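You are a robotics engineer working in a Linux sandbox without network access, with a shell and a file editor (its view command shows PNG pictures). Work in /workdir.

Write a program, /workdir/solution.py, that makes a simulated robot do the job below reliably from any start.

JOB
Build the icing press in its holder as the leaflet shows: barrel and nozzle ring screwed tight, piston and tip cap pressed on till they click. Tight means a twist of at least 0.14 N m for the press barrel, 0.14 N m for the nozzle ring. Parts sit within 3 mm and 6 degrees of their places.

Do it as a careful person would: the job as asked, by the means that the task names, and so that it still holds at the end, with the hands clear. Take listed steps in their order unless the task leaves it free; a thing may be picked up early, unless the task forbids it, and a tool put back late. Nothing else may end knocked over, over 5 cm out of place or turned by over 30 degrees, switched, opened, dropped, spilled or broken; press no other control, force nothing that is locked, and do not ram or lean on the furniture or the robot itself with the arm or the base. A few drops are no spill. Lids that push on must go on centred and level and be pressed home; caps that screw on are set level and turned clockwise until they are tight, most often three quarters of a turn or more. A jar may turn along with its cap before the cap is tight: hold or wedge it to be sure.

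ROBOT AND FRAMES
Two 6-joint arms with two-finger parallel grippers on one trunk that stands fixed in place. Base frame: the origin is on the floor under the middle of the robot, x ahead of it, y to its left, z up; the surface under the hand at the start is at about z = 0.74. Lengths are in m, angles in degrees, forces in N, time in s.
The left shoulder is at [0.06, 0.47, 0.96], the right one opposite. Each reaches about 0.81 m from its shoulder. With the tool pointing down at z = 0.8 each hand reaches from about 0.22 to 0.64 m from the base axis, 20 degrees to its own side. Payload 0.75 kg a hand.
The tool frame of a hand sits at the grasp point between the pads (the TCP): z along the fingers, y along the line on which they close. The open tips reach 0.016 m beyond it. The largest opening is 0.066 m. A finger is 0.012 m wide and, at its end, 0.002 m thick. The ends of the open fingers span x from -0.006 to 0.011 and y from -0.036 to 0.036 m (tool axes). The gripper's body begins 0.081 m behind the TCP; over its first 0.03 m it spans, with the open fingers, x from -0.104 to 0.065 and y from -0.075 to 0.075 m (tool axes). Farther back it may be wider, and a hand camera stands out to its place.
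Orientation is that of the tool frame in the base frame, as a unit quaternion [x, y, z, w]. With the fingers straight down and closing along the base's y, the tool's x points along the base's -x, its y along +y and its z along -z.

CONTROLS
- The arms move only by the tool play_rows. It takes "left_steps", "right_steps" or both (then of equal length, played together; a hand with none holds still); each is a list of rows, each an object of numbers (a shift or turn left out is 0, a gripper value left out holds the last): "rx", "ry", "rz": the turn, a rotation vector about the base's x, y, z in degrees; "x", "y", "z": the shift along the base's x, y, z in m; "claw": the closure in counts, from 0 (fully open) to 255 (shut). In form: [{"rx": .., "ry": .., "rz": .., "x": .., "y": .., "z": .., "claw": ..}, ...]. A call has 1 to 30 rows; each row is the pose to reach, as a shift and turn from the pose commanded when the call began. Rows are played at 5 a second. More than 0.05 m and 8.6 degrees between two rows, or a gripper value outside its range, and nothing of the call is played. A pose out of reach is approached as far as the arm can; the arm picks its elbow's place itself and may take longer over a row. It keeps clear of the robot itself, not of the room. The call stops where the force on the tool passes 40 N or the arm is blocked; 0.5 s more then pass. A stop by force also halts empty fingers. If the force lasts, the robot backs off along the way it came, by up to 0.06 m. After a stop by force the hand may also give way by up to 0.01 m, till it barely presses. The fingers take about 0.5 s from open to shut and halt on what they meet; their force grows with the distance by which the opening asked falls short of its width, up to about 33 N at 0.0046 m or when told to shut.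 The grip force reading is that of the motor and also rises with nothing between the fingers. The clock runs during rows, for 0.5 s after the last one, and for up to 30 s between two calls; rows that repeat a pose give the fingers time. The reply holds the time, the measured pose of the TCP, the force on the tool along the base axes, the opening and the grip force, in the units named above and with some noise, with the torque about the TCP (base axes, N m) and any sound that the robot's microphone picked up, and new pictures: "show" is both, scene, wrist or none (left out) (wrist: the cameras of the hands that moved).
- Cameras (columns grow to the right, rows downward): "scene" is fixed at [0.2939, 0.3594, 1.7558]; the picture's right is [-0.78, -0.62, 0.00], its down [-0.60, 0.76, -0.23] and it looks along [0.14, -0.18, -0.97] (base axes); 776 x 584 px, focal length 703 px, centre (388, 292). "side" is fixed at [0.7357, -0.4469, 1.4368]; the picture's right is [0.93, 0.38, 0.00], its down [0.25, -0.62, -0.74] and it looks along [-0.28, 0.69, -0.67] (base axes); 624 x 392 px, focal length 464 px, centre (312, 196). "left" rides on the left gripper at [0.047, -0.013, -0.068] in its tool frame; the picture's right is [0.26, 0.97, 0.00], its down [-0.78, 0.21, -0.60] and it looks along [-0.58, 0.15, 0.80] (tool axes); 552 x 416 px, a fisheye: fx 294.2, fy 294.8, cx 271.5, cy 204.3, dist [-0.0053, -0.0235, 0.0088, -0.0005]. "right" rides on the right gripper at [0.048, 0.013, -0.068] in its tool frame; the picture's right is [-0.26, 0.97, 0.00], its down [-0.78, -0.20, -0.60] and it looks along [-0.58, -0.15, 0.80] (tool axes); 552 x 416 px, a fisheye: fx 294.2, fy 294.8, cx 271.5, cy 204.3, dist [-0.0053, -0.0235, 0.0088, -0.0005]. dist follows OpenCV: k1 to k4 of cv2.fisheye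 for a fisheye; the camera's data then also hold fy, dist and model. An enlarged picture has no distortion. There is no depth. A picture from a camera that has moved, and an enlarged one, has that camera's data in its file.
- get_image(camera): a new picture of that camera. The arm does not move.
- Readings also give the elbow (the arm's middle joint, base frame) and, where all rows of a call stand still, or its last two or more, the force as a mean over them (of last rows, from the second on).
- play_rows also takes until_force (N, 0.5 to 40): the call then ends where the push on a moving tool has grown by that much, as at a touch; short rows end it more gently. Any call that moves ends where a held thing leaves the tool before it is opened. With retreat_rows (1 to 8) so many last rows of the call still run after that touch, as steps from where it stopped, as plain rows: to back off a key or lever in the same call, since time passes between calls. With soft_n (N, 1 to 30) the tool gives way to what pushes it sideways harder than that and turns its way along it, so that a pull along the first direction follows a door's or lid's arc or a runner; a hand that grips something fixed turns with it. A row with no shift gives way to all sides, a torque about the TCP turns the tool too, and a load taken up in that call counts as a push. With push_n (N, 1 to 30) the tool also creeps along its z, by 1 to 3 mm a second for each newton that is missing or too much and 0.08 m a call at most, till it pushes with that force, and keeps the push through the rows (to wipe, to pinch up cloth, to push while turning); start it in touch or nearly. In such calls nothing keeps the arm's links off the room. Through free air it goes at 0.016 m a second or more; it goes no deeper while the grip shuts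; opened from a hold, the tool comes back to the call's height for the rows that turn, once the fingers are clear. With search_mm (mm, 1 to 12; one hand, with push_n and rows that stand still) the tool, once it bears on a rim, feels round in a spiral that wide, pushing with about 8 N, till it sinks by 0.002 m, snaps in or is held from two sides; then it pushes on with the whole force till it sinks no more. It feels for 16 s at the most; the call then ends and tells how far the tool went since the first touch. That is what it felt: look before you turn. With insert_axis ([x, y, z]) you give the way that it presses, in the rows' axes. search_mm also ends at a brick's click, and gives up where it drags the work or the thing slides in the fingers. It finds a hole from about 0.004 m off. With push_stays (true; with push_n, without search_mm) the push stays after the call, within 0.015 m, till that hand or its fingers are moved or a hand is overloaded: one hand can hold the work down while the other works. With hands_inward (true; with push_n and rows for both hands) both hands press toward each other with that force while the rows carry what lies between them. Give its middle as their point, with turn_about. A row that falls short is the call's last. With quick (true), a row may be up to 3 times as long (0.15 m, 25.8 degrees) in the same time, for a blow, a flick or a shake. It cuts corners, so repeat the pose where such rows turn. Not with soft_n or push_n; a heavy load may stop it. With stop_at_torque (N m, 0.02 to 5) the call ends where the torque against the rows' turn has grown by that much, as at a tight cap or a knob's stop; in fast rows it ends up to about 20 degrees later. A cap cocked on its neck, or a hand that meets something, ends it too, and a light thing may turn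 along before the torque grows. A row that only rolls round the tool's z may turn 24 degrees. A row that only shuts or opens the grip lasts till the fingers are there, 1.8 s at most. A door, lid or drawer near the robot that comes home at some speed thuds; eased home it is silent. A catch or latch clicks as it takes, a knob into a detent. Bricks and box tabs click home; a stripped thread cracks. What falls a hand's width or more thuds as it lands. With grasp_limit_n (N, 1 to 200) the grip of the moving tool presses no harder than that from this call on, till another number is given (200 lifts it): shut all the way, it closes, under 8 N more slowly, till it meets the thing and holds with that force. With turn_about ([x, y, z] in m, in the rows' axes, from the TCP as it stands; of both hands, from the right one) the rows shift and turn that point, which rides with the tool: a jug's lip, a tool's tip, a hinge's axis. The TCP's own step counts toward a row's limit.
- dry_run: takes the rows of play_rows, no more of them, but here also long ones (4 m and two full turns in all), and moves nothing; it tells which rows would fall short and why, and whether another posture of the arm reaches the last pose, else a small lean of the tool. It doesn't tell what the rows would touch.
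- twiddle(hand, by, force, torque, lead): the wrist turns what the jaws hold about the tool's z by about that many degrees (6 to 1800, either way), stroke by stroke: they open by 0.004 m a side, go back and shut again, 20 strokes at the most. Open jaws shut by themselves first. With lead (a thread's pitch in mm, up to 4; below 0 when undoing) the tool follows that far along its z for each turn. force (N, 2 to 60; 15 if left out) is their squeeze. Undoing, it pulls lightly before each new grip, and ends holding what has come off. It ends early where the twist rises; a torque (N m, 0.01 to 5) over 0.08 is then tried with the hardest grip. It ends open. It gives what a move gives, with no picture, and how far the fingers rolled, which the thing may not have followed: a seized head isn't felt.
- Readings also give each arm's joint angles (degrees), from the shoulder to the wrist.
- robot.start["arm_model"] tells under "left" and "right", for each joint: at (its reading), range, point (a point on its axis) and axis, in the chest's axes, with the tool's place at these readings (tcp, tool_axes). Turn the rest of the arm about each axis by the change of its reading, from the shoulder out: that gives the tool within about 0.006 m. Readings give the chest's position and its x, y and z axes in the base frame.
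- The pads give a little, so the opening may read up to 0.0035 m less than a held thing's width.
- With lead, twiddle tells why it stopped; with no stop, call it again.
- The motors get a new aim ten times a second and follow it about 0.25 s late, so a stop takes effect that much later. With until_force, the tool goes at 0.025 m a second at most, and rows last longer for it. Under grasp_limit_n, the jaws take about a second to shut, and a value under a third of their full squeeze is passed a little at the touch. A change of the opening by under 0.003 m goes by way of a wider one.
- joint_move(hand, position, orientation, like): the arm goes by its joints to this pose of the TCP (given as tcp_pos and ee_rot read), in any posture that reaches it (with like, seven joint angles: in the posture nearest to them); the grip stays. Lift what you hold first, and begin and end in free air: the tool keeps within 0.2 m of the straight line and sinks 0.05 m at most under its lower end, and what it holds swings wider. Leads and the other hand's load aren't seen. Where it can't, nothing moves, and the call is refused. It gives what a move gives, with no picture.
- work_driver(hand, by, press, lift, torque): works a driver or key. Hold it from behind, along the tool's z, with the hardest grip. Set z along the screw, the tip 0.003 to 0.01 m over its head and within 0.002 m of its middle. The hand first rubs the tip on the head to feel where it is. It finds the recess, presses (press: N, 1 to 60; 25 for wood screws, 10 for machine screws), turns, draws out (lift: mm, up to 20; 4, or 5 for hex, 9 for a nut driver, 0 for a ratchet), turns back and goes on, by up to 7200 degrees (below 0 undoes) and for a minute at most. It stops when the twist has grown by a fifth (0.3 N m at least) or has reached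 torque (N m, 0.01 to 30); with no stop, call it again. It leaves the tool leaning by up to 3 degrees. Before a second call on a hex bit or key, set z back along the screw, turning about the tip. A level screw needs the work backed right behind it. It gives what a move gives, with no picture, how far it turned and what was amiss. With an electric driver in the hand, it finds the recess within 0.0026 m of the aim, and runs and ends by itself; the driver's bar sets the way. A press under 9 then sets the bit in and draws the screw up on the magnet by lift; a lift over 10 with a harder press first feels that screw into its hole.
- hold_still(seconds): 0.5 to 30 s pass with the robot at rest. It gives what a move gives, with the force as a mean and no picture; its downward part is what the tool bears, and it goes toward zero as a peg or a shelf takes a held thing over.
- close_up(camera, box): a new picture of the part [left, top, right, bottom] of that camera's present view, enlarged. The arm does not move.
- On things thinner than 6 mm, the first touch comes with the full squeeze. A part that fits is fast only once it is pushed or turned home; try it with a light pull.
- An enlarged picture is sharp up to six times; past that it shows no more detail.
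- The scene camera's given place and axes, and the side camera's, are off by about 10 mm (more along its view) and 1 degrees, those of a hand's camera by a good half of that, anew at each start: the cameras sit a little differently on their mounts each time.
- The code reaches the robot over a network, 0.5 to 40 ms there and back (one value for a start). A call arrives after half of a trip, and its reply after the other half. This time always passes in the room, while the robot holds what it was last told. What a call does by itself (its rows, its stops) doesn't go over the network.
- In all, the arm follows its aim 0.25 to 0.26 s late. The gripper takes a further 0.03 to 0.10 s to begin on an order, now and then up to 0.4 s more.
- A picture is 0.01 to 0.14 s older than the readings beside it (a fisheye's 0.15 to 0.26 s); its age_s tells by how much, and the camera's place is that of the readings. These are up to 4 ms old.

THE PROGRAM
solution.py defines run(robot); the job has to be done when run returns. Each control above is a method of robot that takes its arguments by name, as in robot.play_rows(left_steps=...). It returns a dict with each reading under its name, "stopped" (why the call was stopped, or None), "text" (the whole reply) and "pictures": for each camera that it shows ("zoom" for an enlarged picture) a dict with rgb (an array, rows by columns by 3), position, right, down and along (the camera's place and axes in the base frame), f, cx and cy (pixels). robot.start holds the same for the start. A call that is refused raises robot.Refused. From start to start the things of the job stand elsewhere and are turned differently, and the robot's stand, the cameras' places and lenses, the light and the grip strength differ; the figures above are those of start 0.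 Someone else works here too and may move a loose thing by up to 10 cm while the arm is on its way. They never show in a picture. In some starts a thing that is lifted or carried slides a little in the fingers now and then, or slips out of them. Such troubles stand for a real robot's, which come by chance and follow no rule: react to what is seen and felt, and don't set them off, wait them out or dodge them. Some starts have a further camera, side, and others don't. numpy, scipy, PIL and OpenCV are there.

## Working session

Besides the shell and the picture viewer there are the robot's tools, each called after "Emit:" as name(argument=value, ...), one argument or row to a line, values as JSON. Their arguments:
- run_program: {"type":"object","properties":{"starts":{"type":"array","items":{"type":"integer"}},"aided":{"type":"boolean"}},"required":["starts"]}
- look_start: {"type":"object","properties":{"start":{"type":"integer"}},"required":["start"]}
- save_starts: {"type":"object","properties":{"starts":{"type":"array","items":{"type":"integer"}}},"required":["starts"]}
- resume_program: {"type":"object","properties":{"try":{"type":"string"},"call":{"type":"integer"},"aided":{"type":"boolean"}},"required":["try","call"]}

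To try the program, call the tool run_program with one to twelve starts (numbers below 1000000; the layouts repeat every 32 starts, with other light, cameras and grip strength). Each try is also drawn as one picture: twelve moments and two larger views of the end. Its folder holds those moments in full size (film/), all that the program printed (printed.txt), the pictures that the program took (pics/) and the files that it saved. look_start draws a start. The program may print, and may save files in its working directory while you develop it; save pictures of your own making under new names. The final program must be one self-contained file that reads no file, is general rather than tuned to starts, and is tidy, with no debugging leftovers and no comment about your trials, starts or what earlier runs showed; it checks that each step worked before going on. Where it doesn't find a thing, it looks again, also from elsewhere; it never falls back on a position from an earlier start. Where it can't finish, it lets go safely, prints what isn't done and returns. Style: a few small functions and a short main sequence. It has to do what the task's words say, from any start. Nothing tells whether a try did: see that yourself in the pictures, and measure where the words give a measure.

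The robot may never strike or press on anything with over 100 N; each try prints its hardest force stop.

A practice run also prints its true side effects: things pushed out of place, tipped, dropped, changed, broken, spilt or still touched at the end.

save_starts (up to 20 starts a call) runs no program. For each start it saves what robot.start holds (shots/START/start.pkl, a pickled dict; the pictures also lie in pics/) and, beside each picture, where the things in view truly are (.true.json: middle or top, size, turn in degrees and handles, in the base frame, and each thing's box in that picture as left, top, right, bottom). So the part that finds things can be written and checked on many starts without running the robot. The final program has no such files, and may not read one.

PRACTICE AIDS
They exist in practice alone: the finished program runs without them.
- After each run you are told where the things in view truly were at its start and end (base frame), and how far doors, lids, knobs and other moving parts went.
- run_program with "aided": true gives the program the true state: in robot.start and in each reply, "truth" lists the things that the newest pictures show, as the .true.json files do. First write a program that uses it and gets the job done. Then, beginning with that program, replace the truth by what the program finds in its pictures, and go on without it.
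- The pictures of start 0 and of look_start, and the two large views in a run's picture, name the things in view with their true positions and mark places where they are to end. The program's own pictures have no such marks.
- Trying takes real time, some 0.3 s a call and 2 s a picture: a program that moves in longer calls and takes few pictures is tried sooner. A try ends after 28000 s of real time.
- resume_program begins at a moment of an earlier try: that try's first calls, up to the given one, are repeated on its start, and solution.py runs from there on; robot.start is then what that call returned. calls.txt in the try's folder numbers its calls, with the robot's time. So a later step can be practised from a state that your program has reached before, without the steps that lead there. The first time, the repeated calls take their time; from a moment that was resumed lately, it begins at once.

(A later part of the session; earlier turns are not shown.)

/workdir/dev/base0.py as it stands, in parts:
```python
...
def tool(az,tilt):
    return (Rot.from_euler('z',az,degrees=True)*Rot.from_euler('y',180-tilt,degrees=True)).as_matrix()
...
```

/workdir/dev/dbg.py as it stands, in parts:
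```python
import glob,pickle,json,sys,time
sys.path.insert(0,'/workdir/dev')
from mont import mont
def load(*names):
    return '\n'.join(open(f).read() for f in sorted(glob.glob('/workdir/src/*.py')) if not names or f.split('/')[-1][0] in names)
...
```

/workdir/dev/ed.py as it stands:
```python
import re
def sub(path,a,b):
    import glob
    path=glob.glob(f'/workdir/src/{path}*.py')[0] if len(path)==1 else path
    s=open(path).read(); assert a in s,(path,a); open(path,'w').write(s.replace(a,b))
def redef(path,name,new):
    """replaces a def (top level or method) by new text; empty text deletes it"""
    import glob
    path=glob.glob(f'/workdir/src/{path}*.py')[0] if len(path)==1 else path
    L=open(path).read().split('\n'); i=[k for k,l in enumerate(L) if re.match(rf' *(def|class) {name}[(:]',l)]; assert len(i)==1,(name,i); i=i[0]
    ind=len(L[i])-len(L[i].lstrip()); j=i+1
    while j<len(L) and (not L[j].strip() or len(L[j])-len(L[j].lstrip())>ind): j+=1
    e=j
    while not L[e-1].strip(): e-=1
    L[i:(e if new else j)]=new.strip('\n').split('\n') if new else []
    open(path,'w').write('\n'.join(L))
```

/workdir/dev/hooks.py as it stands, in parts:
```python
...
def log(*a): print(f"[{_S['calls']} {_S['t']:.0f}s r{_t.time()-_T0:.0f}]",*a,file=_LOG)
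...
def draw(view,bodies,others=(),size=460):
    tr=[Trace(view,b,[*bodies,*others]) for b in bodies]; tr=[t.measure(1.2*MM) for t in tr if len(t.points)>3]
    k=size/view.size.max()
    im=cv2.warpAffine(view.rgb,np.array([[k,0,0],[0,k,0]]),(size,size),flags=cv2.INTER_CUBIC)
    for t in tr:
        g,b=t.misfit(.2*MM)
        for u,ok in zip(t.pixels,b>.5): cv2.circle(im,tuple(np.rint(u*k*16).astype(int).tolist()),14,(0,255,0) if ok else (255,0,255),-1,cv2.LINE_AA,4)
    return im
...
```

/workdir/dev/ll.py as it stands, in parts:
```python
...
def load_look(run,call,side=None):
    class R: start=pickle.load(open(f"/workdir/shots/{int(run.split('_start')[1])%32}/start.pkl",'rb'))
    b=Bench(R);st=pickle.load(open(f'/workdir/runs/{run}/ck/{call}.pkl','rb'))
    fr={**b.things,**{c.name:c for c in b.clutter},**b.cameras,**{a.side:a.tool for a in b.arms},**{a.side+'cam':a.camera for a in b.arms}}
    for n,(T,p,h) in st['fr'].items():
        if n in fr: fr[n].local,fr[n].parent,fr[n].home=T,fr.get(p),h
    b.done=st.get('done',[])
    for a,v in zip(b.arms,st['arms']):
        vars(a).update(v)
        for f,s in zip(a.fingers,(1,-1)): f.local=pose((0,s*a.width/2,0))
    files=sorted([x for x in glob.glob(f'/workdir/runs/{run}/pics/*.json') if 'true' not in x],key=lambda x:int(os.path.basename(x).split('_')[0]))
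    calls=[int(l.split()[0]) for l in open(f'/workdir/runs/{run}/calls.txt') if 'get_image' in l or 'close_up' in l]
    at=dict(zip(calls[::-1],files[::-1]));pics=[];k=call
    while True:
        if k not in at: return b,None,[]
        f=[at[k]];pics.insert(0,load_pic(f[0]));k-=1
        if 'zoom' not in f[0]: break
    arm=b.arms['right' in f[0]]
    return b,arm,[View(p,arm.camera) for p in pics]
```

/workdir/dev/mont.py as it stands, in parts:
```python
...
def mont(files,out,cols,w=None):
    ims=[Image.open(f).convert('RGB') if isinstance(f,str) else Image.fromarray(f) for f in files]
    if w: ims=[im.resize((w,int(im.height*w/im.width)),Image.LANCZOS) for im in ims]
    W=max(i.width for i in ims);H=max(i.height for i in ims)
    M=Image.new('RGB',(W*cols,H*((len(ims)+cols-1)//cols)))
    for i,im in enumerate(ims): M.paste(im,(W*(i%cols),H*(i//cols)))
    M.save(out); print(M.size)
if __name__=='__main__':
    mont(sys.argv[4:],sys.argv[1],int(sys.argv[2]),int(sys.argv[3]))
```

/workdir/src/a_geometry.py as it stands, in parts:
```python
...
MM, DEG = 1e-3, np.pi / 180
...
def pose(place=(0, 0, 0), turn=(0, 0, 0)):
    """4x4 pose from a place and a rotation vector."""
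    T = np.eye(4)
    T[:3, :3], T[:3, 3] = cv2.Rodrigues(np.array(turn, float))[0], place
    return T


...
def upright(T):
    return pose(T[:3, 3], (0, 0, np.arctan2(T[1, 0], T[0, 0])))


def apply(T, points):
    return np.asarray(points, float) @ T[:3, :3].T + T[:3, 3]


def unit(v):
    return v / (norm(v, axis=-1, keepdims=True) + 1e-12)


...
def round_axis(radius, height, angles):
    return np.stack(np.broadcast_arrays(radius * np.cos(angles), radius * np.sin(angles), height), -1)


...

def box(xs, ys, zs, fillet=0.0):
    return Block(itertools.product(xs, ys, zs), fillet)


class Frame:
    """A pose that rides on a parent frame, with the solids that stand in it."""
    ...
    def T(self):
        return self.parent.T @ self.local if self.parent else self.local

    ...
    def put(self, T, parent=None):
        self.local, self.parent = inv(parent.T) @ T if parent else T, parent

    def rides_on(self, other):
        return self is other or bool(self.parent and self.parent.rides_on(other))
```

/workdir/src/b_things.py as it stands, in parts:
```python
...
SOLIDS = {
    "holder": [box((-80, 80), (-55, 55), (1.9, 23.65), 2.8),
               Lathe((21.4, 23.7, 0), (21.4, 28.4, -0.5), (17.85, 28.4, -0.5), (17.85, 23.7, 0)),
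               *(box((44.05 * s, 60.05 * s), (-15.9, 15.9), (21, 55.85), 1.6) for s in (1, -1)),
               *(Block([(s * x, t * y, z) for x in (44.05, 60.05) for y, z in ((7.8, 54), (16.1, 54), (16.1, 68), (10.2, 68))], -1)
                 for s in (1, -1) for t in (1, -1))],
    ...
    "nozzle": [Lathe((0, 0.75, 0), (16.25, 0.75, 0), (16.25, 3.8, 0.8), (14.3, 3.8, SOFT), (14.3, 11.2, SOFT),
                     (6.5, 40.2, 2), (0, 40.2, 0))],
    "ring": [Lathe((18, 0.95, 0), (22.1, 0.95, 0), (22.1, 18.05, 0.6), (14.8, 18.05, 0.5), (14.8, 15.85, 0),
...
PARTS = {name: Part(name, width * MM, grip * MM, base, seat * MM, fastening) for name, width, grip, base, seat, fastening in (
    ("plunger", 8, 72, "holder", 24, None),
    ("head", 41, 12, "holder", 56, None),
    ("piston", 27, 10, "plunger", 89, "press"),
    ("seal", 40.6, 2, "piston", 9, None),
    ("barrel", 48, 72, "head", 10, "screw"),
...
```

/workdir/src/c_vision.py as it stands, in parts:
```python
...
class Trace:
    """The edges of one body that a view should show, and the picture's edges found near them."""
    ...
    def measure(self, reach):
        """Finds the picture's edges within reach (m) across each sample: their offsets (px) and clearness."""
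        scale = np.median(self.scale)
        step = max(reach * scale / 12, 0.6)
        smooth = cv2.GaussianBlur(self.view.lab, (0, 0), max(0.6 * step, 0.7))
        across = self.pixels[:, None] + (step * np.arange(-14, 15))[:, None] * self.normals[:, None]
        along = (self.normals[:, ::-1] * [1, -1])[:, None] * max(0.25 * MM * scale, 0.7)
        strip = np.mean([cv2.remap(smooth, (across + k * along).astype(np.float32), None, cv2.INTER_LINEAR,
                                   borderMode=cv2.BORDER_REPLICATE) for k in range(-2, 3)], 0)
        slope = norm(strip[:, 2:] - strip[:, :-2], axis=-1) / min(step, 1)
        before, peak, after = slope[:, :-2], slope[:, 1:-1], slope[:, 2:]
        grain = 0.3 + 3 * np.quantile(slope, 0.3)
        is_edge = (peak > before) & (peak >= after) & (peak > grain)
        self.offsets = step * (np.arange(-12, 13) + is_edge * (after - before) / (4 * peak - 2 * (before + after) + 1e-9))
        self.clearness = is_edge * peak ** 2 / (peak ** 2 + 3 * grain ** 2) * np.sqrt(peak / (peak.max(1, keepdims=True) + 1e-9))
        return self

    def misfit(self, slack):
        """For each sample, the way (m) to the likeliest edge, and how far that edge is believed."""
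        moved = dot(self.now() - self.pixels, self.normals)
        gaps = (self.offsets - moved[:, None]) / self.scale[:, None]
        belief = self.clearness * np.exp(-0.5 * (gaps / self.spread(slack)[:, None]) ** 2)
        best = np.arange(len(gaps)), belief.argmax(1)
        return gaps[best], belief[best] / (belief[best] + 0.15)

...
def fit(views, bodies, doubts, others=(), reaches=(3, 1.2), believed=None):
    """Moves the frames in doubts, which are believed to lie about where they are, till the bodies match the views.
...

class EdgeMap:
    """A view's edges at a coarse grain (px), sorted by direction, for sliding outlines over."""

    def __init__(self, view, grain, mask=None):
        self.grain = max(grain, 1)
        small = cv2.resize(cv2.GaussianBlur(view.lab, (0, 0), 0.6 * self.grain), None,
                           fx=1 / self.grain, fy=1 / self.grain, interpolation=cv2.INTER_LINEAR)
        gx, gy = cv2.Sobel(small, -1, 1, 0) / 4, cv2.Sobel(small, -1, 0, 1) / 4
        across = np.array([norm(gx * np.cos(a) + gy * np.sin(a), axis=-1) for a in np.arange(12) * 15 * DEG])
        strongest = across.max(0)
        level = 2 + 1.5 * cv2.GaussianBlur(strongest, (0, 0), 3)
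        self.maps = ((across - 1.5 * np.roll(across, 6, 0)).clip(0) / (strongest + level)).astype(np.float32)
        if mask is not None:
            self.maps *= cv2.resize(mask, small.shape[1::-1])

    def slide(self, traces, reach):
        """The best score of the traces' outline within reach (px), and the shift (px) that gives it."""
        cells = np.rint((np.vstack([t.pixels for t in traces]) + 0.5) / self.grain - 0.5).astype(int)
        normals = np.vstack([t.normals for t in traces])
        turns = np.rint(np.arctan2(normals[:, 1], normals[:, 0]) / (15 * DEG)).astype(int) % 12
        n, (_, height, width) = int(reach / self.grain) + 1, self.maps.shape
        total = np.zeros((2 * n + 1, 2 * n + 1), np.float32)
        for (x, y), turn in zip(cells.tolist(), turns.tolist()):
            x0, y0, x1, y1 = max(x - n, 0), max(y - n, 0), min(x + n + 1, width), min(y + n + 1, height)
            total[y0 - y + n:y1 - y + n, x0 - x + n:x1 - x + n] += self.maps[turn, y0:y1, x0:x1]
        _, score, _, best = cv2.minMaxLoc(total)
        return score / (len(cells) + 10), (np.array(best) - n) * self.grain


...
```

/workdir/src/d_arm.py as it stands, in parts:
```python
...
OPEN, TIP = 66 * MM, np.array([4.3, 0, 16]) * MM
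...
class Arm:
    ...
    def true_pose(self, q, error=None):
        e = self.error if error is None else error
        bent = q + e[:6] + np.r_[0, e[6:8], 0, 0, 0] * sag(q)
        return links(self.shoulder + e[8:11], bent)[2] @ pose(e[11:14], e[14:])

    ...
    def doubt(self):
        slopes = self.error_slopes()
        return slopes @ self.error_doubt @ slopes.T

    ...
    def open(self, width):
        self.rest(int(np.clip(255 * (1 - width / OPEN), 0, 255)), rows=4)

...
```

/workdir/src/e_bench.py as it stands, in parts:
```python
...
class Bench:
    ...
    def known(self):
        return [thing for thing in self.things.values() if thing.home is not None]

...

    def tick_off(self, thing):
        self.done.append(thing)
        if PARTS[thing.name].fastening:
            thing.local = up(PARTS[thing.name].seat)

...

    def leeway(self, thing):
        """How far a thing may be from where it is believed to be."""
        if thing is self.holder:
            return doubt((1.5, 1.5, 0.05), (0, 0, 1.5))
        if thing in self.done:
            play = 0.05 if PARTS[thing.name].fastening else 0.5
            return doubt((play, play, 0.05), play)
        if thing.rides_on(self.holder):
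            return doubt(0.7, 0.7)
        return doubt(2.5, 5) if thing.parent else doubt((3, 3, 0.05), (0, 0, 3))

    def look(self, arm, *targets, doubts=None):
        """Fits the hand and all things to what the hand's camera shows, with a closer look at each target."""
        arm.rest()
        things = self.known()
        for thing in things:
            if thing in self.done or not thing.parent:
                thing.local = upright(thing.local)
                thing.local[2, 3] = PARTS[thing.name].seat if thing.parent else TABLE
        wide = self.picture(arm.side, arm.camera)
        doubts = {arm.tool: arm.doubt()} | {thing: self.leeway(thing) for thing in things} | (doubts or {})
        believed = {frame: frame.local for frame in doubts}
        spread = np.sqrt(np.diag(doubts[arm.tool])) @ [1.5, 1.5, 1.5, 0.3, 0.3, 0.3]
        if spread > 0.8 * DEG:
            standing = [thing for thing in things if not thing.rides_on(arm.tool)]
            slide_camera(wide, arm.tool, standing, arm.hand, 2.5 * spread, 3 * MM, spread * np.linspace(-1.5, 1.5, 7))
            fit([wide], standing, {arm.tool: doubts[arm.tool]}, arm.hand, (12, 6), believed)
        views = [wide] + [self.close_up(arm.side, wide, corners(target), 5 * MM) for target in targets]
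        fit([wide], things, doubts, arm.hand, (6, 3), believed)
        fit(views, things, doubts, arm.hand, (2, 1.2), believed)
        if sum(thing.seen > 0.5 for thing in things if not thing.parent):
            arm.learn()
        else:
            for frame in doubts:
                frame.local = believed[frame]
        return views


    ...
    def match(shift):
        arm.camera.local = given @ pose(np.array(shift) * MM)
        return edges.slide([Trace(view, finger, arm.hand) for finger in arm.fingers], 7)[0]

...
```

```bash
cd /workdir; cp solution.py dev/sol_028.py; ./lg 028_start28 225 9; echo; ./lg 028_start5 690 12; ./lg 028_start5 900 26; echo; ./lg 028_start16 216 6
```

```text
[229] L24 l w26.7 piston 0.81/361 [0.3 -0.7 150 -0.9 -0.2] ih [1.9 -0 26.1 11.4 0.2] T [0 0] z150 tilt0 | plunger 0.00/0 [0.1 -0.7 24 0 -0] T [0 -1] z24 tilt0 
[236] L25 l w26.7 piston 0.70/379 [-0.8 -2.1 127.7 1.1 4.8] ih [1.3 1.8 26.7 12 -4.8] T [0 0] z128 tilt0 | plunger 0.00/0 [0.1 -0.7 24 -0 0] T [0 -1] z24 tilt0 
[253] REPLY {'heard': 'snap'}
[253] lowered None [-2.3 -4.4 0.3] [1.9 -3.8 0.8]
[257] L26 l w26.7 piston 0.69/286 [-2.6 -3.8 112.9 -1.1 -0.7] ih [1.4 1.3 26.9 11.5 -3.4] T [-2 -3] z112 tilt4 
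[268] L27 l w42.9 piston 0.68/336 [0.9 -1.4 117.3 -2.6 2.5] T [0 -1] z113 tilt0 
[268] PLAN piston left tilt 12 [-33.8 44.1 66 1.9 52.9 -10.5] None
[274] L28 l w42.9 piston 0.85/324 [-0.4 -0.3 114.6 0.1 1] T [0 -1] z113 tilt0 
[280] L29 l w42.9 piston 0.86/302 [-0.1 -0.4 113.7 0.5 0.2] T [0 -1] z113 tilt0 

[699] lowered None [-0 0.7 1.2] [-2.6 -1.5 3.3]
[703] L53 r w27.7 nozzle 0.79/180 [-260.8 -218.4 1.2 0.1 -0.3] ih [11 0.2 19.9 -32.9 -0.1] T [-261 -216] z0 tilt1 
[717] L54 r w44.7 nozzle 0.82/187 [-261.1 -218.3 0.2 -0.2 0.2] T [-261 -216] z0 tilt0 
[717] PLAN nozzle left tilt 0 [-67.3 58.4 63.6 0 57.6 20.5] None
[727] L55 l w45.1 nozzle 0.39/242 [-261.1 -218.3 0 0 0] T [-261 -216] z0 tilt0 noz0.4
[730] L56 l w45.1 nozzle 0.37/242 [-257 -223.2 0 0 0] T [-261 -216] z0 tilt0 noz0.4
[730] SETBACK the nozzle is not where it should be
[739] confirm scene holder True 0.81/242 [530.2 218.5] [0.523, 0.215, 0.774]
[740] confirm scene ring True 0.95/156 [390.6 517.9] [0.384, 0.514, 0.749]
[741] confirm scene cap True 0.92/88 [389.9 -135] [0.382, -0.138, 0.75]
[742] confirm scene nozzle True 0.80/143 [269.3 2] [0.262, -0.001, 0.76]
[742] calib left [0 0.1 0.3 0.2 0.1 2.2] [-0 -0.1] [9.7 1.7 1.2 -0.6 -0.2 0.1] [0 -0.2 0.1]
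[905] lowered None [0.9 0.1 5.4] [0.7 -0.5 3.3]
[909] L71 l w42.5 ring 0.86/216 [-1.3 2.2 162 2.2 0.3] ih [0.8 -0.1 21.3 14.2 0.3] T [-2 2] z163 tilt0 
[922] L72 l w60.5 ring 0.87/230 [-1.1 1.1 163.3 2.3 1.3] T [-1 1] z163 tilt0 
[922] PLAN ring left tilt 12 [-30.6 42.4 60 5.3 69.2 -42.9] None
[927] L73 l w60.5 ring 0.68/244 [-2.3 0.7 163.1 1.1 1.3] T [-1 1] z163 tilt0 
[933] L74 l w60.5 ring 0.88/228 [-0.9 0.5 163.3 -0.2 0.6] T [-1 1] z163 tilt0 
[962] L75 l w42.5 ring 0.63/308 [-2 1.5 190.2 -0.9 -0.1] ih [4.9 0.2 21.7 -10.8 -0.4] T [-3 2] z191 tilt1 hea0.2 bar0.5 noz0.2
[967] L76 l w42.5 ring 0.63/330 [-3 3.6 231.7 2.7 0.5] ih [5.1 0 21.4 -11.6 1.8] T [-1 1] z232 tilt1 | barrel 0.41/464 [-0.6 2.6 66 -1.1 1.1] T [-1 2] z135 tilt1 hol0.4 hea0.3 bar0.4 noz0.3
[973] L77 l w42.5 ring 0.69/369 [-5.5 3.8 212.4 -1.2 -1.4] ih [4.9 0.2 21.7 -10.7 -0.2] T [-3 3] z213 tilt2 | barrel 0.39/529 [0.4 3.3 66 -1.2 -0.3] T [-1 5] z116 tilt2 hol0.2 hea0.2 bar0.4 noz0.3
[1001] lowered None [0.8 0.3 6.8] [0 0.1 -0.1]
[1005] L78 l w42.5 ring 0.80/200 [-0.8 3.1 163.6 -0.4 -0] ih [4.9 0.2 21.7 -10.7 -0.2] T [2 3] z164 tilt1 hol0.4 noz0.4
[1017] L79 l w60.5 ring 0.12/218 [2.4 10.5 161.5 0.9 1.3] T [-157 -23] z-3 tilt91 hea0.2 bar0.1 noz0.1 rin0.1
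[1020] L80 l w60.5 ring 0.21/202 [2.3 11 160.1 9.9 -12.7] T [-157 -23] z-3 tilt91 hea0.2 bar0.1 noz0 rin0.2
[1020] SETBACK the ring is not where it should be
[1028] confirm scene holder True 0.79/243 [532.7 216.8] [0.523, 0.215, 0.774]
[1029] confirm scene ring False 0.32/157 [378.7 203.2] [0.366, 0.192, 0.764]
[1030] confirm scene cap True 0.92/88 [390.4 -130.9] [0.382, -0.138, 0.75]
[1034] confirm scene ring False 0.30/157 [367.3 187.5] [0.366, 0.192, 0.764]
[1038] confirm side ring False 0.32/158 [487.5 93.2] [0.366, 0.192, 0.764]
[1042] confirm side ring False 0.35/157 [377.3 171.6] [0.366, 0.192, 0.764]
[1043] confirm side ring False 0.32/158 [473.7 99.8] [0.366, 0.192, 0.764]
[1050] L81 r w65.8 holder 0.61/492 [0 0 0 -0 -0] T [0 0] z0 tilt0 plu0.3 hea0.3 bar0.1 noz0.1 rin0.1
[1051] confirm right ring False 0.41/158 [383.6 220.5] [0.366, 0.192, 0.764]
[1055] L82 r w65.8 holder 0.59/550 [0 0 0 0 -0] T [0 0] z0 tilt0 plu0.2 hea0.3 pis0 sea0 bar0.1 noz0.2 rin0
[1056] confirm right ring False 0.44/157 [370.8 233.6] [0.366, 0.192, 0.764]
[1057] confirm right ring False 0.35/158 [414.2 201] [0.366, 0.192, 0.764]

[224] L21 l w43.4 piston 0.84/300 [-85.6 280 -0 -0 -0] T [-85 282] z0 tilt0 
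[229] L22 l w43.4 piston 0.86/288 [-84.9 278.4 0 0 -0] T [-85 282] z0 tilt0 
[239] SETBACK the fingers have not got the piston
[247] confirm scene holder True 0.84/260 [551 9.7] [0.559, 0.004, 0.774]
[248] confirm scene barrel True 0.95/315 [303.7 72.2] [0.313, 0.067, 0.793]
[249] confirm scene ring True 0.95/152 [392.3 -96.8] [0.401, -0.102, 0.749]
```

```bash
cd /workdir; cat > dev/dz.py <<'E'
# dz.py RUN:look[:panel] ... -> montage of dbg panels
import sys,cv2,numpy as np
ims=[]
for a in sys.argv[1:]:
    r,n,*p=a.split(':');im=cv2.imread(f'/workdir/runs/{r.replace("_","_start")}/dbg/{n}.jpg');k=int(p[0]) if p else 1
    ims.append(cv2.putText(im[:,460*k:460*k+460].copy(),a,(5,450),0,.6,(0,255,255),2))
c=min(4,len(ims))
while len(ims)%c: ims.append(0*ims[0])
cv2.imwrite('/workdir/view/a.png',np.vstack([np.hstack(ims[i:i+c]) for i in range(0,len(ims),c)]))
E
python dev/dz.py 028_28:25 028_28:27 028_5:72 028_5:55; ./lg 028_start16 250 6; awk '$1>=230 && $1<=240 {print $1,$21,$22,$23,$24,$25}' runs/028_start16/plays.txt | tail -3
```

```text
[250] confirm scene piston True 0.87/179 [427 255] [0.436, 0.249, 0.75]
[251] confirm scene seal True 0.95/147 [576.2 -244.4] [0.584, -0.249, 0.744]
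[252] confirm scene cap True 0.91/86 [474.6 -161.3] [0.483, -0.166, 0.75]
[253] confirm scene nozzle True 0.91/120 [392.9 77.4] [0.402, 0.072, 0.76]
[253] calib left [0.1 -0.2 0 0.2 2.7 0] [0.1 0.1] [0.6 1.7 -1.2 -0 0 -0.1] [-0.2 -0.2 0]
[253] calib right [0.6 0.3 -0.2 -2.2 1.2 1.5] [-0 -0] [-5 8.1 0.6 -0.1 0 0.1] [-0.1 0.3 0.1]
238 43.4 0.0 468.016 290.384 767.295
239 13.9 0.1 467.905 291.064 766.776
240 0.0 0.2 467.123 291.082 767.211
```

View /workdir/view/a.png

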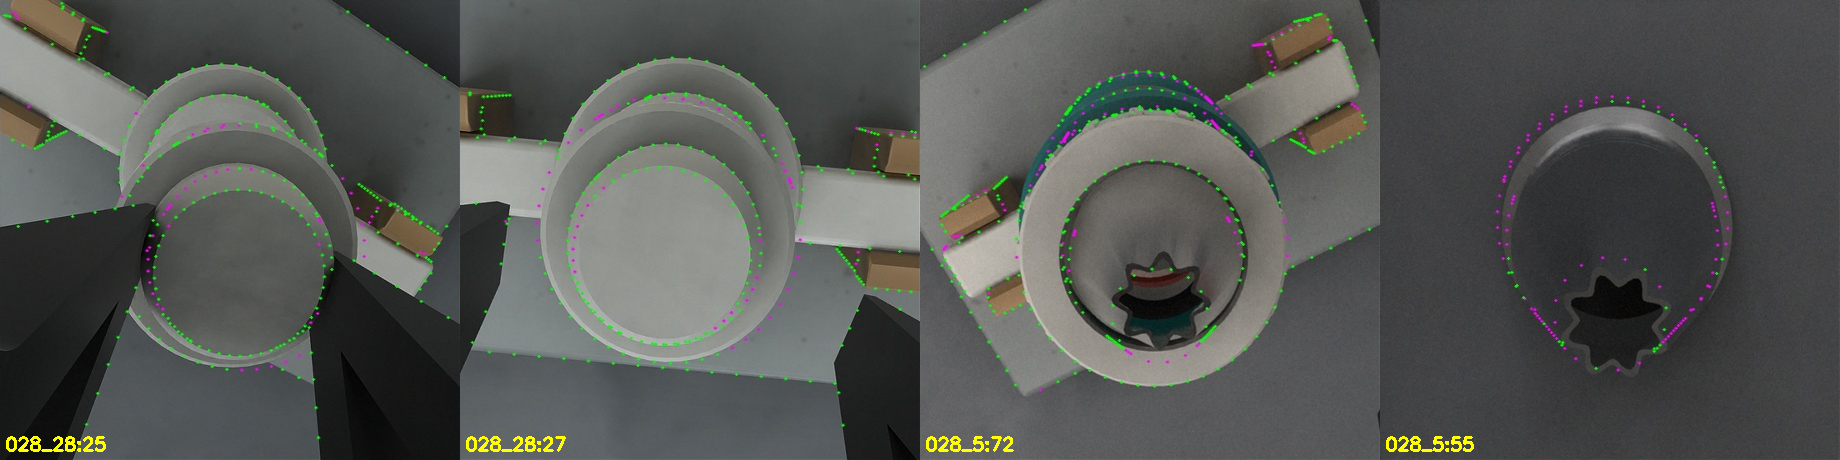

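```bash
cd /workdir; cat > dev/ve.py <<'E'
# vision errors vs truth from logs
import re,sys,glob,numpy as np,collections
np.set_printoptions(precision=1,suppress=True,linewidth=200)
S=collections.defaultdict(list);bad=[]
for d in sorted(glob.glob(f'/workdir/runs/{sys.argv[1]}*')):
    for l in open(d+'/log.txt'):
        m=re.search(r'\[(\d+) .*?look(\d+) . w\S+ (\w+) (\S+)/(\d+) \[(.*?)\]( inhand \[.*?\])? TRUE \[(.*?)\] z(\S+) tilt(\d+)',l)
        if not m: continue
        e=np.array(m[6].split(),float);t=np.array(m[8].split()+[m[9]],float);r=[float(m[4]),np.hypot(*(e-np.r_[t,0,0])[:2]),e[2]-t[2],np.hypot(*e[3:])-int(m[10])]
        k='hand' if m[7] else 'seat' if t[2]>10 else 'table';near=np.hypot(*t[:2])<20
        S[m[3],k].append(r)
        if m[3]!='holder' and (r[0]<.55 or abs(r[2])>2.3 or abs(r[3])>3.5 or near and r[1]>3.5): bad.append(f"{d.split('start')[1]}:{m[2]} {m[3]} {k} {np.array(r)}")
for k,v in sorted(S.items()):
    v=np.array(v);print(*k,len(v),f'seen {np.quantile(v[:,0],.1):.2f}/{np.median(v[:,0]):.2f} dz {np.median(v[:,2]):.1f}±{1.5*np.median(abs(v[:,2]-np.median(v[:,2]))):.1f} tilt {np.median(v[:,3]):.1f}',end=' | ' if k[1]!='table' else '\n')
print(len(bad),*bad[:int(sys.argv[2]) if sys.argv[2:] else 40],sep='; ')
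E
python dev/ve.py 028; for s in 0 10 13 16; do grep -E "lowered" runs/028_start$s/log.txt | sed -E 's/ [0-9]+s r[0-9]+\] lowered None//; s/\] \[.*/]/' | tr '\n' ' '; echo; grep -c stroke runs/028_start$s/log.txt;  grep STROKES runs/028_start$s/log.txt | cut -d']' -f2; done
```

```text
barrel hand 22 seen 0.78/0.86 dz 0.3±0.6 tilt 0.2 | barrel seat 48 seen 0.75/0.86 dz -0.1±0.2 tilt 0.2 | barrel table 10 seen 0.79/0.86 dz 0.0±0.0 tilt 0.0
cap hand 16 seen 0.79/0.82 dz 0.7±0.5 tilt -0.6 | cap seat 4 seen 0.85/0.87 dz 0.7±0.0 tilt 0.2 | cap table 9 seen 0.81/0.95 dz 0.0±0.0 tilt 0.0
head hand 30 seen 0.75/0.86 dz 0.5±0.6 tilt 0.2 | head seat 6 seen 0.86/0.89 dz -0.2±0.3 tilt 0.2 | head table 15 seen 0.25/0.87 dz 0.0±0.0 tilt 0.0
holder table 48 seen 0.65/0.76 dz 0.0±0.0 tilt 0.0
nozzle hand 32 seen 0.75/0.86 dz 0.3±0.5 tilt 0.2 | nozzle seat 9 seen 0.68/0.79 dz 0.0±0.5 tilt 1.0 | nozzle table 17 seen 0.39/0.74 dz 0.0±0.0 tilt 0.0
piston hand 51 seen 0.78/0.87 dz 0.3±0.4 tilt 0.1 | piston seat 8 seen 0.69/0.80 dz 0.6±0.2 tilt 0.5 | piston table 15 seen 0.72/0.81 dz 0.0±0.0 tilt 0.0
plunger hand 24 seen 0.79/0.87 dz -0.7±0.1 tilt 0.3 | plunger seat 6 seen 0.80/0.85 dz -0.6±0.1 tilt 0.5 | plunger table 12 seen 0.74/0.86 dz 0.0±0.0 tilt 0.0
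ring hand 24 seen 0.72/0.86 dz 0.0±0.6 tilt 0.2 | ring seat 50 seen 0.79/0.89 dz -0.2±0.5 tilt 0.5 | ring table 12 seen 0.28/0.91 dz 0.0±0.0 tilt 0.0
seal hand 20 seen 0.86/0.93 dz -0.1±0.3 tilt 0.3 | seal seat 5 seen 0.86/0.88 dz 0.0±0.0 tilt 0.5 | seal table 10 seen 0.70/0.93 dz 0.0±0.0 tilt 0.0
25; 0:44 barrel hand [ 0.8  1.3  2.3 -0.1]; 0:74 cap table [0.4 3.5 0.  0. ]; 10:15 head table [ 0.  95.7  0.   0. ]; 10:16 head table [  0.  115.6  -0.    0. ]; 13:55 nozzle hand [ 0.8  6.1  1.9 -4.4]; 13:58 nozzle seat [0.7 1.1 0.3 9.1]; 13:59 nozzle seat [0.5 0.9 0.2 8.2]; 13:72 ring hand [ 0.9  1.6 -2.7  0.7]; 16:23 piston table [ 0.5  1.2 -0.   0. ]; 16:43 barrel hand [0.9 3.2 2.4 0.1]; 16:67 nozzle hand [ 0.8  1.6 -1.   4. ]; 28:17 head hand [0.8 0.5 0.6 4.8]; 28:18 head hand [ 0.7  1.2  1.4 -3.6]; 28:25 piston hand [ 0.7  2.2 -0.3  4.9]; 28:27 piston seat [0.7 1.  4.3 3.6]; 5:19 head hand [0.7 0.9 0.6 4.9]; 5:55 nozzle table [0.4 2.3 0.  0. ]; 5:56 nozzle table [0.4 8.2 0.  0. ]; 5:57 nozzle table [0.4 0.4 0.  0. ]; 5:58 nozzle table [ 0.5  4.4 -0.   0. ]; 5:59 nozzle table [0.5 4.3 0.  0. ]; 5:60 nozzle table [0.5 3.1 0.  0. ]; 5:65 nozzle seat [0.7 0.7 0.  4. ]; 5:79 ring table [  0.1 162.9 164.5 -89.4]; 5:80 ring table [  0.2 162.9 163.1 -74.9]
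[95 [0.6 -1.0 -1.5] [162 [0.3 -0.2 65.5] [188 [0.4 -0.4 66.4] [218 [0.2 -0.3 65.6] [259 [0.3 -0.1 -0.1] [325 [0.9 -0.2 0.1] [377 [0.9 -1.4 -0.2] [485 [0.6 -0.6 5.6] [691 [0.7 0.8 -0.3] [765 [0.1 -1.0 5.2] [977 [0.8 0.1 -0.3] 
6
 STROKES barrel left [0.0 105.0 300.0
 STROKES ring left [0.0 105.0 315.0
[102 [0.5 0.0 -0.3] [230 [1.2 0.9 -0.1] [310 [0.1 0.4 0.3] [390 [1.8 -0.1 0.8] [477 [0.8 -0.3 6.0] [848 [0.1 -2.1 0.6] [940 [-0.6 -0.2 6.7] [1337 [-0.5 0.1 -0.5] 
16
 STROKES barrel right [34.0 105.0 105.0
 STROKES ring left [34.0 0.0 90.0
[90 [1.4 -1.0 -0.5] [210 [0.8 -1.8 0.4] [297 [0.3 0.1 0.1] [372 [-0.4 0.8 1.0] [471 [-1.4 -2.5 6.7] [743 [-0.9 0.1 1.5] [772 [-1.4 1.0 1.8] [855 [0.7 0.8 0.1] [940 [-0.6 0.3 4.8] [1212 [0.1 -0.1 0.5] 
11
 STROKES barrel left [12.0 30.0 150.0
 STROKES ring left [12.0 15.0 120.0
[111 [1.3 -1.8 -1.0] [197 [0.9 0.8 -0.2] [319 [-1.4 1.5 1.1] [385 [-1.1 0.4 0.9] [471 [-0.1 -2.5 7.5] [499 [-0.7 -0.3 5.7] [949 [-0.6 0.2 -0.6] [981 [2.4 0.4 1.4] [1075 [0.5 -0.2 5.3] [1599 [0.2 -0.9 0.3] 
23
 STROKES barrel left [44.0 0.0 75.0
 STROKES ring left [44.0 345.0 60.0
```

```bash
cd /workdir
cat > dev/rp.py <<'E'
# rp.py RUNPREFIX [every] [start:look ...]: replays logged looks with the present code
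import os;os.environ['OMP_NUM_THREADS']=os.environ['OPENBLAS_NUM_THREADS']='1'
import ll;from ll import *
import re,collections,multiprocessing as mp
cv2.setNumThreads(1);np.set_printoptions(precision=1,suppress=True,linewidth=200)
def cases(prefix):
    out=[]
    for d in sorted(glob.glob(f'/workdir/runs/{prefix}*')):
        prev=None
        for l in open(d+'/log.txt'):
            m0=re.search(r'\[(\d+) .*?look(\d+) ',l)
            if not m0: continue
            m=re.search(r'look\d+ . w\S+ (\w+) (\S+)/(\d+) \[(.*?)\]( inhand \[.*?\])? TRUE \[(.*?)\] z(\S+) tilt(\d+)(?: \| (\w+))?',l)
            if m and prev and m[1]!='holder' and int(m[8])<40: out.append((os.path.basename(d),int(m0[2]),prev,int(m0[1]),m[1],m[9],np.array(m[6].split()+[m[7],m[8]],float)))
            prev=int(m0[1])
    return out
def replay(c,show=False):
    run,n,prev,call,name,base,t=c
    b,a,V=load_look(run,call);p,pa,_=load_look(run,prev);th=b.things[name]
    st=pickle.load(open(f'/workdir/runs/{run}/ck/{call}.pkl','rb'));b.done=[b.things[k] for k in st['done']]
    q=p.arms[a.side=='right'];a.error,a.error_doubt=q.error,q.error_doubt+np.diag(a.DRIFT**2)*min(2*norm(q.q-a.q),2);a.tool.put(a.true_pose(a.q));kw={}
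    for k,x in b.things.items():
        y=p.things[k];same=(x.parent and x.parent.name)==(y.parent and y.parent.name)
        if same and (x.parent or norm(x.place-y.place)<.015): x.local=y.local
        elif x.parent is a.tool: x.local=x.local@pose(np.random.RandomState(n).randn(3)*.7*MM);hasattr(b,'pick') and b.pick(a,x)
        elif not same: x.put(y.T,x.parent);kw=dict(doubts={x:doubt((2,2,3),3)})
    a.rest=lambda:0;b.picture=lambda *x:V[0];it=itertools.cycle(V[1:]);b.close_up=lambda *x:next(it);t0=time.process_time()
    b.look(a,th,*([b.things[base]] if base else []),**kw)
    e=(th.place-b.holder.place)/MM
    r=[th.seen,norm(e[:2]-t[:2]),e[2]-t[2],np.arccos(min(th.T[2,2],1))/DEG-t[3],time.process_time()-t0]
    k='hand' if th.parent is a.tool else 'seat' if th.parent else 'table'
    return (draw(V[1],b.known(),a.hand,size=460,gain=1.4),r) if show else (c,k,r)
if __name__=='__main__':
    C=cases(sys.argv[1]);key=lambda c:f"{c[0].split('start')[1]}:{c[1]}"
    if sys.argv[2]=='show':
        o=[replay(c,True) for c in C if key(c) in sys.argv[3:]];mont([x[0] for x in o],'view/a.png',4);print(*[np.array(x[1]).round(2).tolist() for x in o],sep='\n');sys.exit()
    ev=int(sys.argv[2]);C=[c for i,c in enumerate(C) if ev and i%ev==0 or key(c) in sys.argv[3:] or c[4] in sys.argv[3:]]
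    R=mp.Pool(2).map(replay,C);S=collections.defaultdict(list);bad=[]
    for c,k,r in R:
        near=np.hypot(*c[6][:2])<20;S[k].append(r)
        if key(c) in sys.argv[3:] or r[0]<.55 or abs(r[2])>2.3 or abs(r[3])>3.5 or near and r[1]>3.5: bad.append(f"{key(c)} {c[4]} {k} {r[0]:.2f} {np.array(r[1:4])}")
    for k,v in S.items(): v=abs(np.array(v));print(k,len(v),f'seen {np.quantile(v[:,0],.1):.2f}/{np.median(v[:,0]):.2f} err',np.minimum(v[:,1:],8).mean(0).round(2).tolist())
    print(len(bad),*bad,sep='; ')
E
time python dev/rp.py 028 6 0:74 13:55 13:58 13:59 13:72 16:23 16:67 28:17 28:18 28:25 28:27 5:19 5:55 5:57 5:58 5:59 5:65
```

```text
table 20 seen 0.47/0.86 err [2.19, 0.0, 0.0, 0.3]
seat 27 seen 0.70/0.86 err [0.75, 0.45, 1.26, 0.32]
hand 43 seen 0.75/0.86 err [1.3, 0.65, 1.01, 0.34]
19; 0:74 cap table 0.95 [ 3.5 -0.   0. ]; 10:16 head table 0.03 [116.3  -0.    0. ]; 13:55 nozzle hand 0.81 [ 6.1  1.9 -4.3]; 13:58 nozzle seat 0.71 [1.1 0.3 9. ]; 13:59 nozzle seat 0.52 [0.9 0.2 8.3]; 13:72 ring hand 0.89 [ 1.7 -2.7  0.7]; 16:23 piston table 0.49 [ 1.1 -0.   0. ]; 16:67 nozzle hand 0.75 [ 1.6 -1.   3.9]; 28:17 head hand 0.76 [0.5 0.6 4.9]; 28:18 head hand 0.72 [ 1.2  1.4 -3.7]; 28:25 piston hand 0.70 [ 2.2 -0.3  4.9]; 28:27 piston seat 0.68 [1.  4.3 3.6]; 5:19 head hand 0.67 [0.9 0.6 4.9]; 5:55 nozzle table 0.39 [2.3 0.  0. ]; 5:57 nozzle table 0.48 [8.3 0.  0. ]; 5:58 nozzle table 0.53 [ 0.5 -0.   0. ]; 5:59 nozzle table 0.50 [4.3 0.  0. ]; 5:65 nozzle seat 0.73 [ 0.8 -0.1  4. ]; 5:76 ring hand 0.63 [ 5.6 -0.6  1.7]
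real	0m18.766s
user	0m34.965s
sys	0m0.737s
```

```bash
cd /workdir; cat > /tmp/e1.py <<'E'
import sys; sys.path.insert(0,'/workdir/dev')
from ed import *
sub('c',"max(0.6 * step, 0.7))","max(0.6 * step, 0.7, 0.2 * MM * scale))")
sub('c',"slope = norm(strip[:, 2:] - strip[:, :-2], axis=-1) / min(step, 1)","slope = norm(strip[:, 2:] - strip[:, :-2], axis=-1) / min(step, 1) * max(0.2 * MM * scale, 1)")
sub('c','''class EdgeMap:''','''def refit(views, body, believed, leeway, others):
    """Fits one body afresh from several first guesses within its leeway, and keeps the best match."""
    size = np.r_[1, 1, 1, [body.solids[0].radius] * 3]
    spans, axes = np.linalg.eigh(leeway * np.outer(size, size))
    steps = [sign * np.sqrt(span) * axis / size for span, axis in zip(spans, axes.T) if span > MM ** 2 for sign in (1.2, -1.2)]
    guesses = [(believed, (2, 1.2)), (believed, (12, 7, 4, 2, 1.2))] + [(believed @ pose(s[:3], s[3:]), (4, 2, 1.2)) for s in steps]
    results = [(body.seen + 0.02, body.local)]
    for body.local, reaches in guesses:
        fit(views, [body], {body: leeway}, others, reaches, {body: believed})
        results.append((body.seen, body.local))
    body.seen, body.local = max(results, key=lambda result: result[0])


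class EdgeMap:''')
redef('e','leeway','''
    def leeway(self, thing):
        """How far a thing may be from where it is believed to be."""
        if not thing.parent:
            return doubt((1.5, 1.5, 0.05), (0, 0, 1.5)) * (1 if thing is self.holder else 4)
        if thing in self.done:
            play = 0.05 if PARTS[thing.name].fastening else 0.5
            return doubt((play, play, 0.05), play)
        if thing.rides_on(self.holder):
            return doubt((1.5, 1.5, 2), (3, 3, 1))
        nip = inv(thing.local) @ pose(TIP)
        R = nip[:3, :3]
        carry = np.block([[R, np.cross(nip[:3, 3], R, axis=0)], [0 * R, R]])
        return carry @ doubt((2.5, 0.3, 2.5), (0.8, 6, 2)) @ carry.T
''')
sub('e','''    def tick_off(''','''    def pick(self, arm, thing):
        """Notes that the fingers have closed on a thing, which centres it between them."""
        thing.put(thing.T, arm.tool)
        thing.local[1, 3] -= apply(thing.local, (0, 0, PARTS[thing.name].grip))[1]

    def tick_off(''')
sub('e',"*targets, doubts=None):","*targets):")
sub('e'," | (doubts or {})","")
sub('e','''        fit([wide], things, doubts, arm.hand, (6, 3), believed)
        fit(views, things, doubts, arm.hand, (2, 1.2), believed)
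''','''        fit([wide], standing, {frame: doubts[frame] for frame in doubts if not frame.parent}, things + arm.hand, (6, 3), believed)
        fit(views, things, doubts, arm.hand, (2.5, 1.2), believed)
        if targets[0].seen < 0.85:
            refit(views, targets[0], believed[targets[0]], doubts[targets[0]], things + arm.hand)
            fit(views, things, doubts, arm.hand, (1.2,), believed)
''')
sub('e','''        if spread > 0.8 * DEG:
            standing = [thing for thing in things if not thing.rides_on(arm.tool)]
''','''        standing = [thing for thing in things if not thing.rides_on(arm.tool)]
        if spread > 0.8 * DEG:
''')
sub('dev/rp.py',";kw=dict(doubts={x:doubt((2,2,3),3)})","")
E
python /tmp/e1.py; BAD="0:74 13:55 13:58 13:59 13:72 16:23 16:67 28:17 28:18 28:25 28:27 5:19 5:55 5:57 5:58 5:59 5:65"; python dev/rp.py 028 6 $BAD; python dev/rp.py 028 show 13:55 13:58 16:23 28:17 28:27 5:19 5:57 5:65
```

```text
table 20 seen 0.50/0.86 err [2.23, 0.01, 0.0, 0.42]
seat 27 seen 0.73/0.84 err [0.82, 0.39, 0.72, 0.57]
hand 43 seen 0.75/0.84 err [1.18, 0.63, 0.4, 0.67]
19; 0:74 cap table 0.92 [ 3.5 -0.   0. ]; 10:16 head table 0.03 [116.3  -0.    0. ]; 13:55 nozzle hand 0.83 [ 3.5  1.7 -0. ]; 13:58 nozzle seat 0.78 [ 1.3 -0.1  3.2]; 13:59 nozzle seat 0.70 [ 1.6 -0.7  1.3]; 13:72 ring hand 0.86 [ 1.7 -2.8  0.7]; 16:23 piston table 0.57 [2.6 0.  0. ]; 16:67 nozzle hand 0.83 [ 2.5  0.6 -0. ]; 28:17 head hand 0.94 [0.7 0.3 0.5]; 28:18 head hand 0.93 [ 1.3  1.2 -0. ]; 28:25 piston hand 0.72 [0.3 0.5 0.4]; 28:27 piston seat 0.65 [1.  4.3 3.7]; 5:19 head hand 0.82 [0.5 0.3 0.2]; 5:55 nozzle table 0.50 [ 1.5 -0.   0. ]; 5:57 nozzle table 0.46 [8.3 0.  0. ]; 5:58 nozzle table 0.55 [ 0.5 -0.   0. ]; 5:59 nozzle table 0.51 [4.3 0.  0. ]; 5:65 nozzle seat 0.76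 [0.7 0.  0.2]; 5:76 ring hand 0.61 [ 5.8 -0.4  1. ]
(1840, 920)
[0.83, 3.47, 1.7, -0.03, 0.73]
[0.78, 1.32, -0.06, 3.22, 0.79]
[0.57, 2.56, 0.04, 0.0, 0.71]
[0.94, 0.71, 0.31, 0.47, 0.34]
[0.65, 1.05, 4.26, 3.72, 0.87]
[0.82, 0.49, 0.28, 0.17, 0.72]
[0.46, 8.27, 0.0, 0.0, 0.49]
[0.76, 0.66, 0.0, 0.19, 0.46]
```

View /workdir/view/a.png

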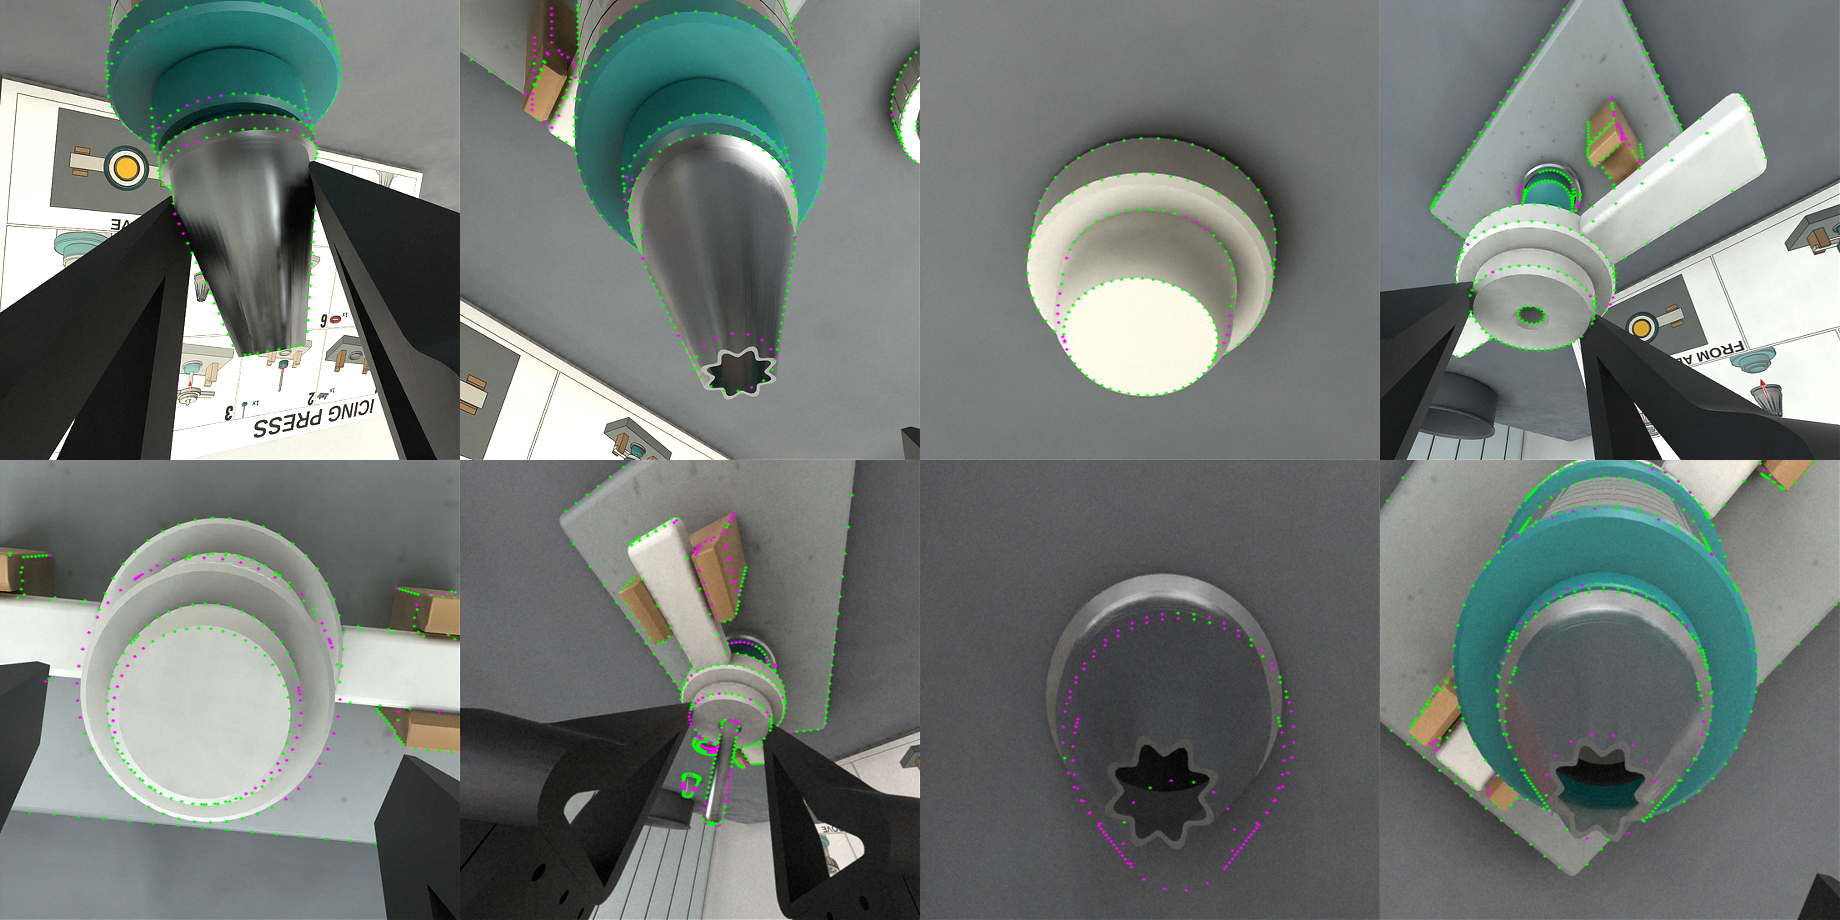

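```bash
cd /workdir; cat > /tmp/e1.py <<'E'
import sys; sys.path.insert(0,'/workdir/dev')
from ed import *
sub('a','''def box(xs''','''class Star(Solid):
    """A level eight-pointed edge (mm) whose wall faces outward (1) or inward (-1)."""

    def __init__(self, radius, wave, height, wall):
        phi = np.arange(32) * np.pi / 16
        corner = round_axis(radius + wave * np.cos(8 * phi), height, phi) * MM
        tangent = unit(np.roll(corner, -1, 0) - np.roll(corner, 1, 0))
        super().__init__([(corner, tangent, np.cross(tangent, (0, 0, wall)), (0, 0, 1), 0, True)])

    def hides(self, points, eye):
        return np.zeros(len(points), bool)


def box(xs''')
sub('b',"(6.5, 40.2, 2), (0, 40.2, 0))]","(6.55, 40, 0)), Star(6.2, 0.9, 40, 1), Star(5.1, 0.9, 40, -1)]")
sub('e','''    def tick_off(''','''    def release(self, thing, base):
        """Notes that a thing was let go on the table, or on a base, where it rights and centres itself."""
        thing.put(thing.T, base)
        if base:
            thing.local = upright(thing.local)
            thing.local[:2, 3] = 0

    def tick_off(''')
sub('e',"return doubt((1.5, 1.5, 0.05), (0, 0, 1.5)) * (1 if thing is self.holder else 4)","return doubt((1.5, 1.5, 0.05), (0, 0, 1.5)) if thing is self.holder else doubt((3, 3, 0.05), (0, 0, 12))")
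sub('e',"doubt((1.5, 1.5, 2), (3, 3, 1))","doubt((1.5, 1.5, 2), (3, 3, 12))")
sub('e',"return doubt((play, play, 0.05), play)","return doubt((play, play, 0.05), (play, play, 12))")
sub('dev/rp.py',"x.put(y.T,x.parent)","x.put(y.T,x.parent);b.release(x,x.parent)")
E
python /tmp/e1.py; cat > dev/n2.py <<'E'
from rp import *
from scipy.optimize import minimize
C=[c for c in cases('028') if c[4]=='nozzle' and c[6][2]<1 and c[6][3]==0][::2];L=[]
for c in C:
    b,a,V=load_look(c[0],c[3]);t=b.things['nozzle']
    if t.parent: continue
    refit(V[1:2],t,t.local,doubt((3,3,.05),(0,0,12)),a.hand);L.append((V[1],t));print(c[0],c[1],round(t.seen,2),end=';')
for it in range(3):
  S=SOLIDS['nozzle'];P=[]
  for k,w,p0 in ((1,1,(6.2,.9,40)),(2,-1,(5.1,.9,40))):
    def f(p):
        s=0
        for v,t in L:
            tr=Trace(v,Frame(t.T,None,[Star(*p,w)])).measure(1.2*MM);g,bl=tr.misfit(.3*MM);s+=np.minimum(abs(g)/MM,.6).mean()
        return s/len(L)
    r=minimize(f,p0,method='Nelder-Mead',options=dict(maxfev=45,initial_simplex=np.array(p0)+np.r_[np.zeros((1,3)),.25*np.eye(3)]));S[k]=Star(*r.x,w);print(r.x.round(2).tolist(),round(r.fun,3),end=' ')
  for v,t in L: fit([v],[t],{t:doubt((3,3,.05),(0,0,12))},(),(2,1.2))
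  print([float(round(t.seen,2)) for v,t in L])
E
python dev/n2.py; python dev/dz.py 028_16:23:0 028_16:23:1
```

```text
028_start0 54 0.92;028_start10 55 0.92;028_start13 50 0.76;028_start16 60 0.77;028_start5 48 0.79;028_start5 54 0.81;028_start5 56 0.73;028_start5 58 0.75;028_start5 60 0.65;[5.95, 0.8, 40.07] 0.158 [4.94, 0.65, 40.05] 0.132 [0.95, 0.95, 0.74, 0.74, 0.82, 0.84, 0.75, 0.83, 0.73]
[5.87, 0.8, 40.34] 0.121 [4.94, 0.65, 40.09] 0.061 [0.95, 0.95, 0.75, 0.79, 0.84, 0.84, 0.75, 0.85, 0.73]
[5.91, 0.77, 40.25] 0.079 [4.93, 0.65, 40.27] 0.058 [0.95, 0.95, 0.76, 0.81, 0.84, 0.84, 0.75, 0.84, 0.73]
```

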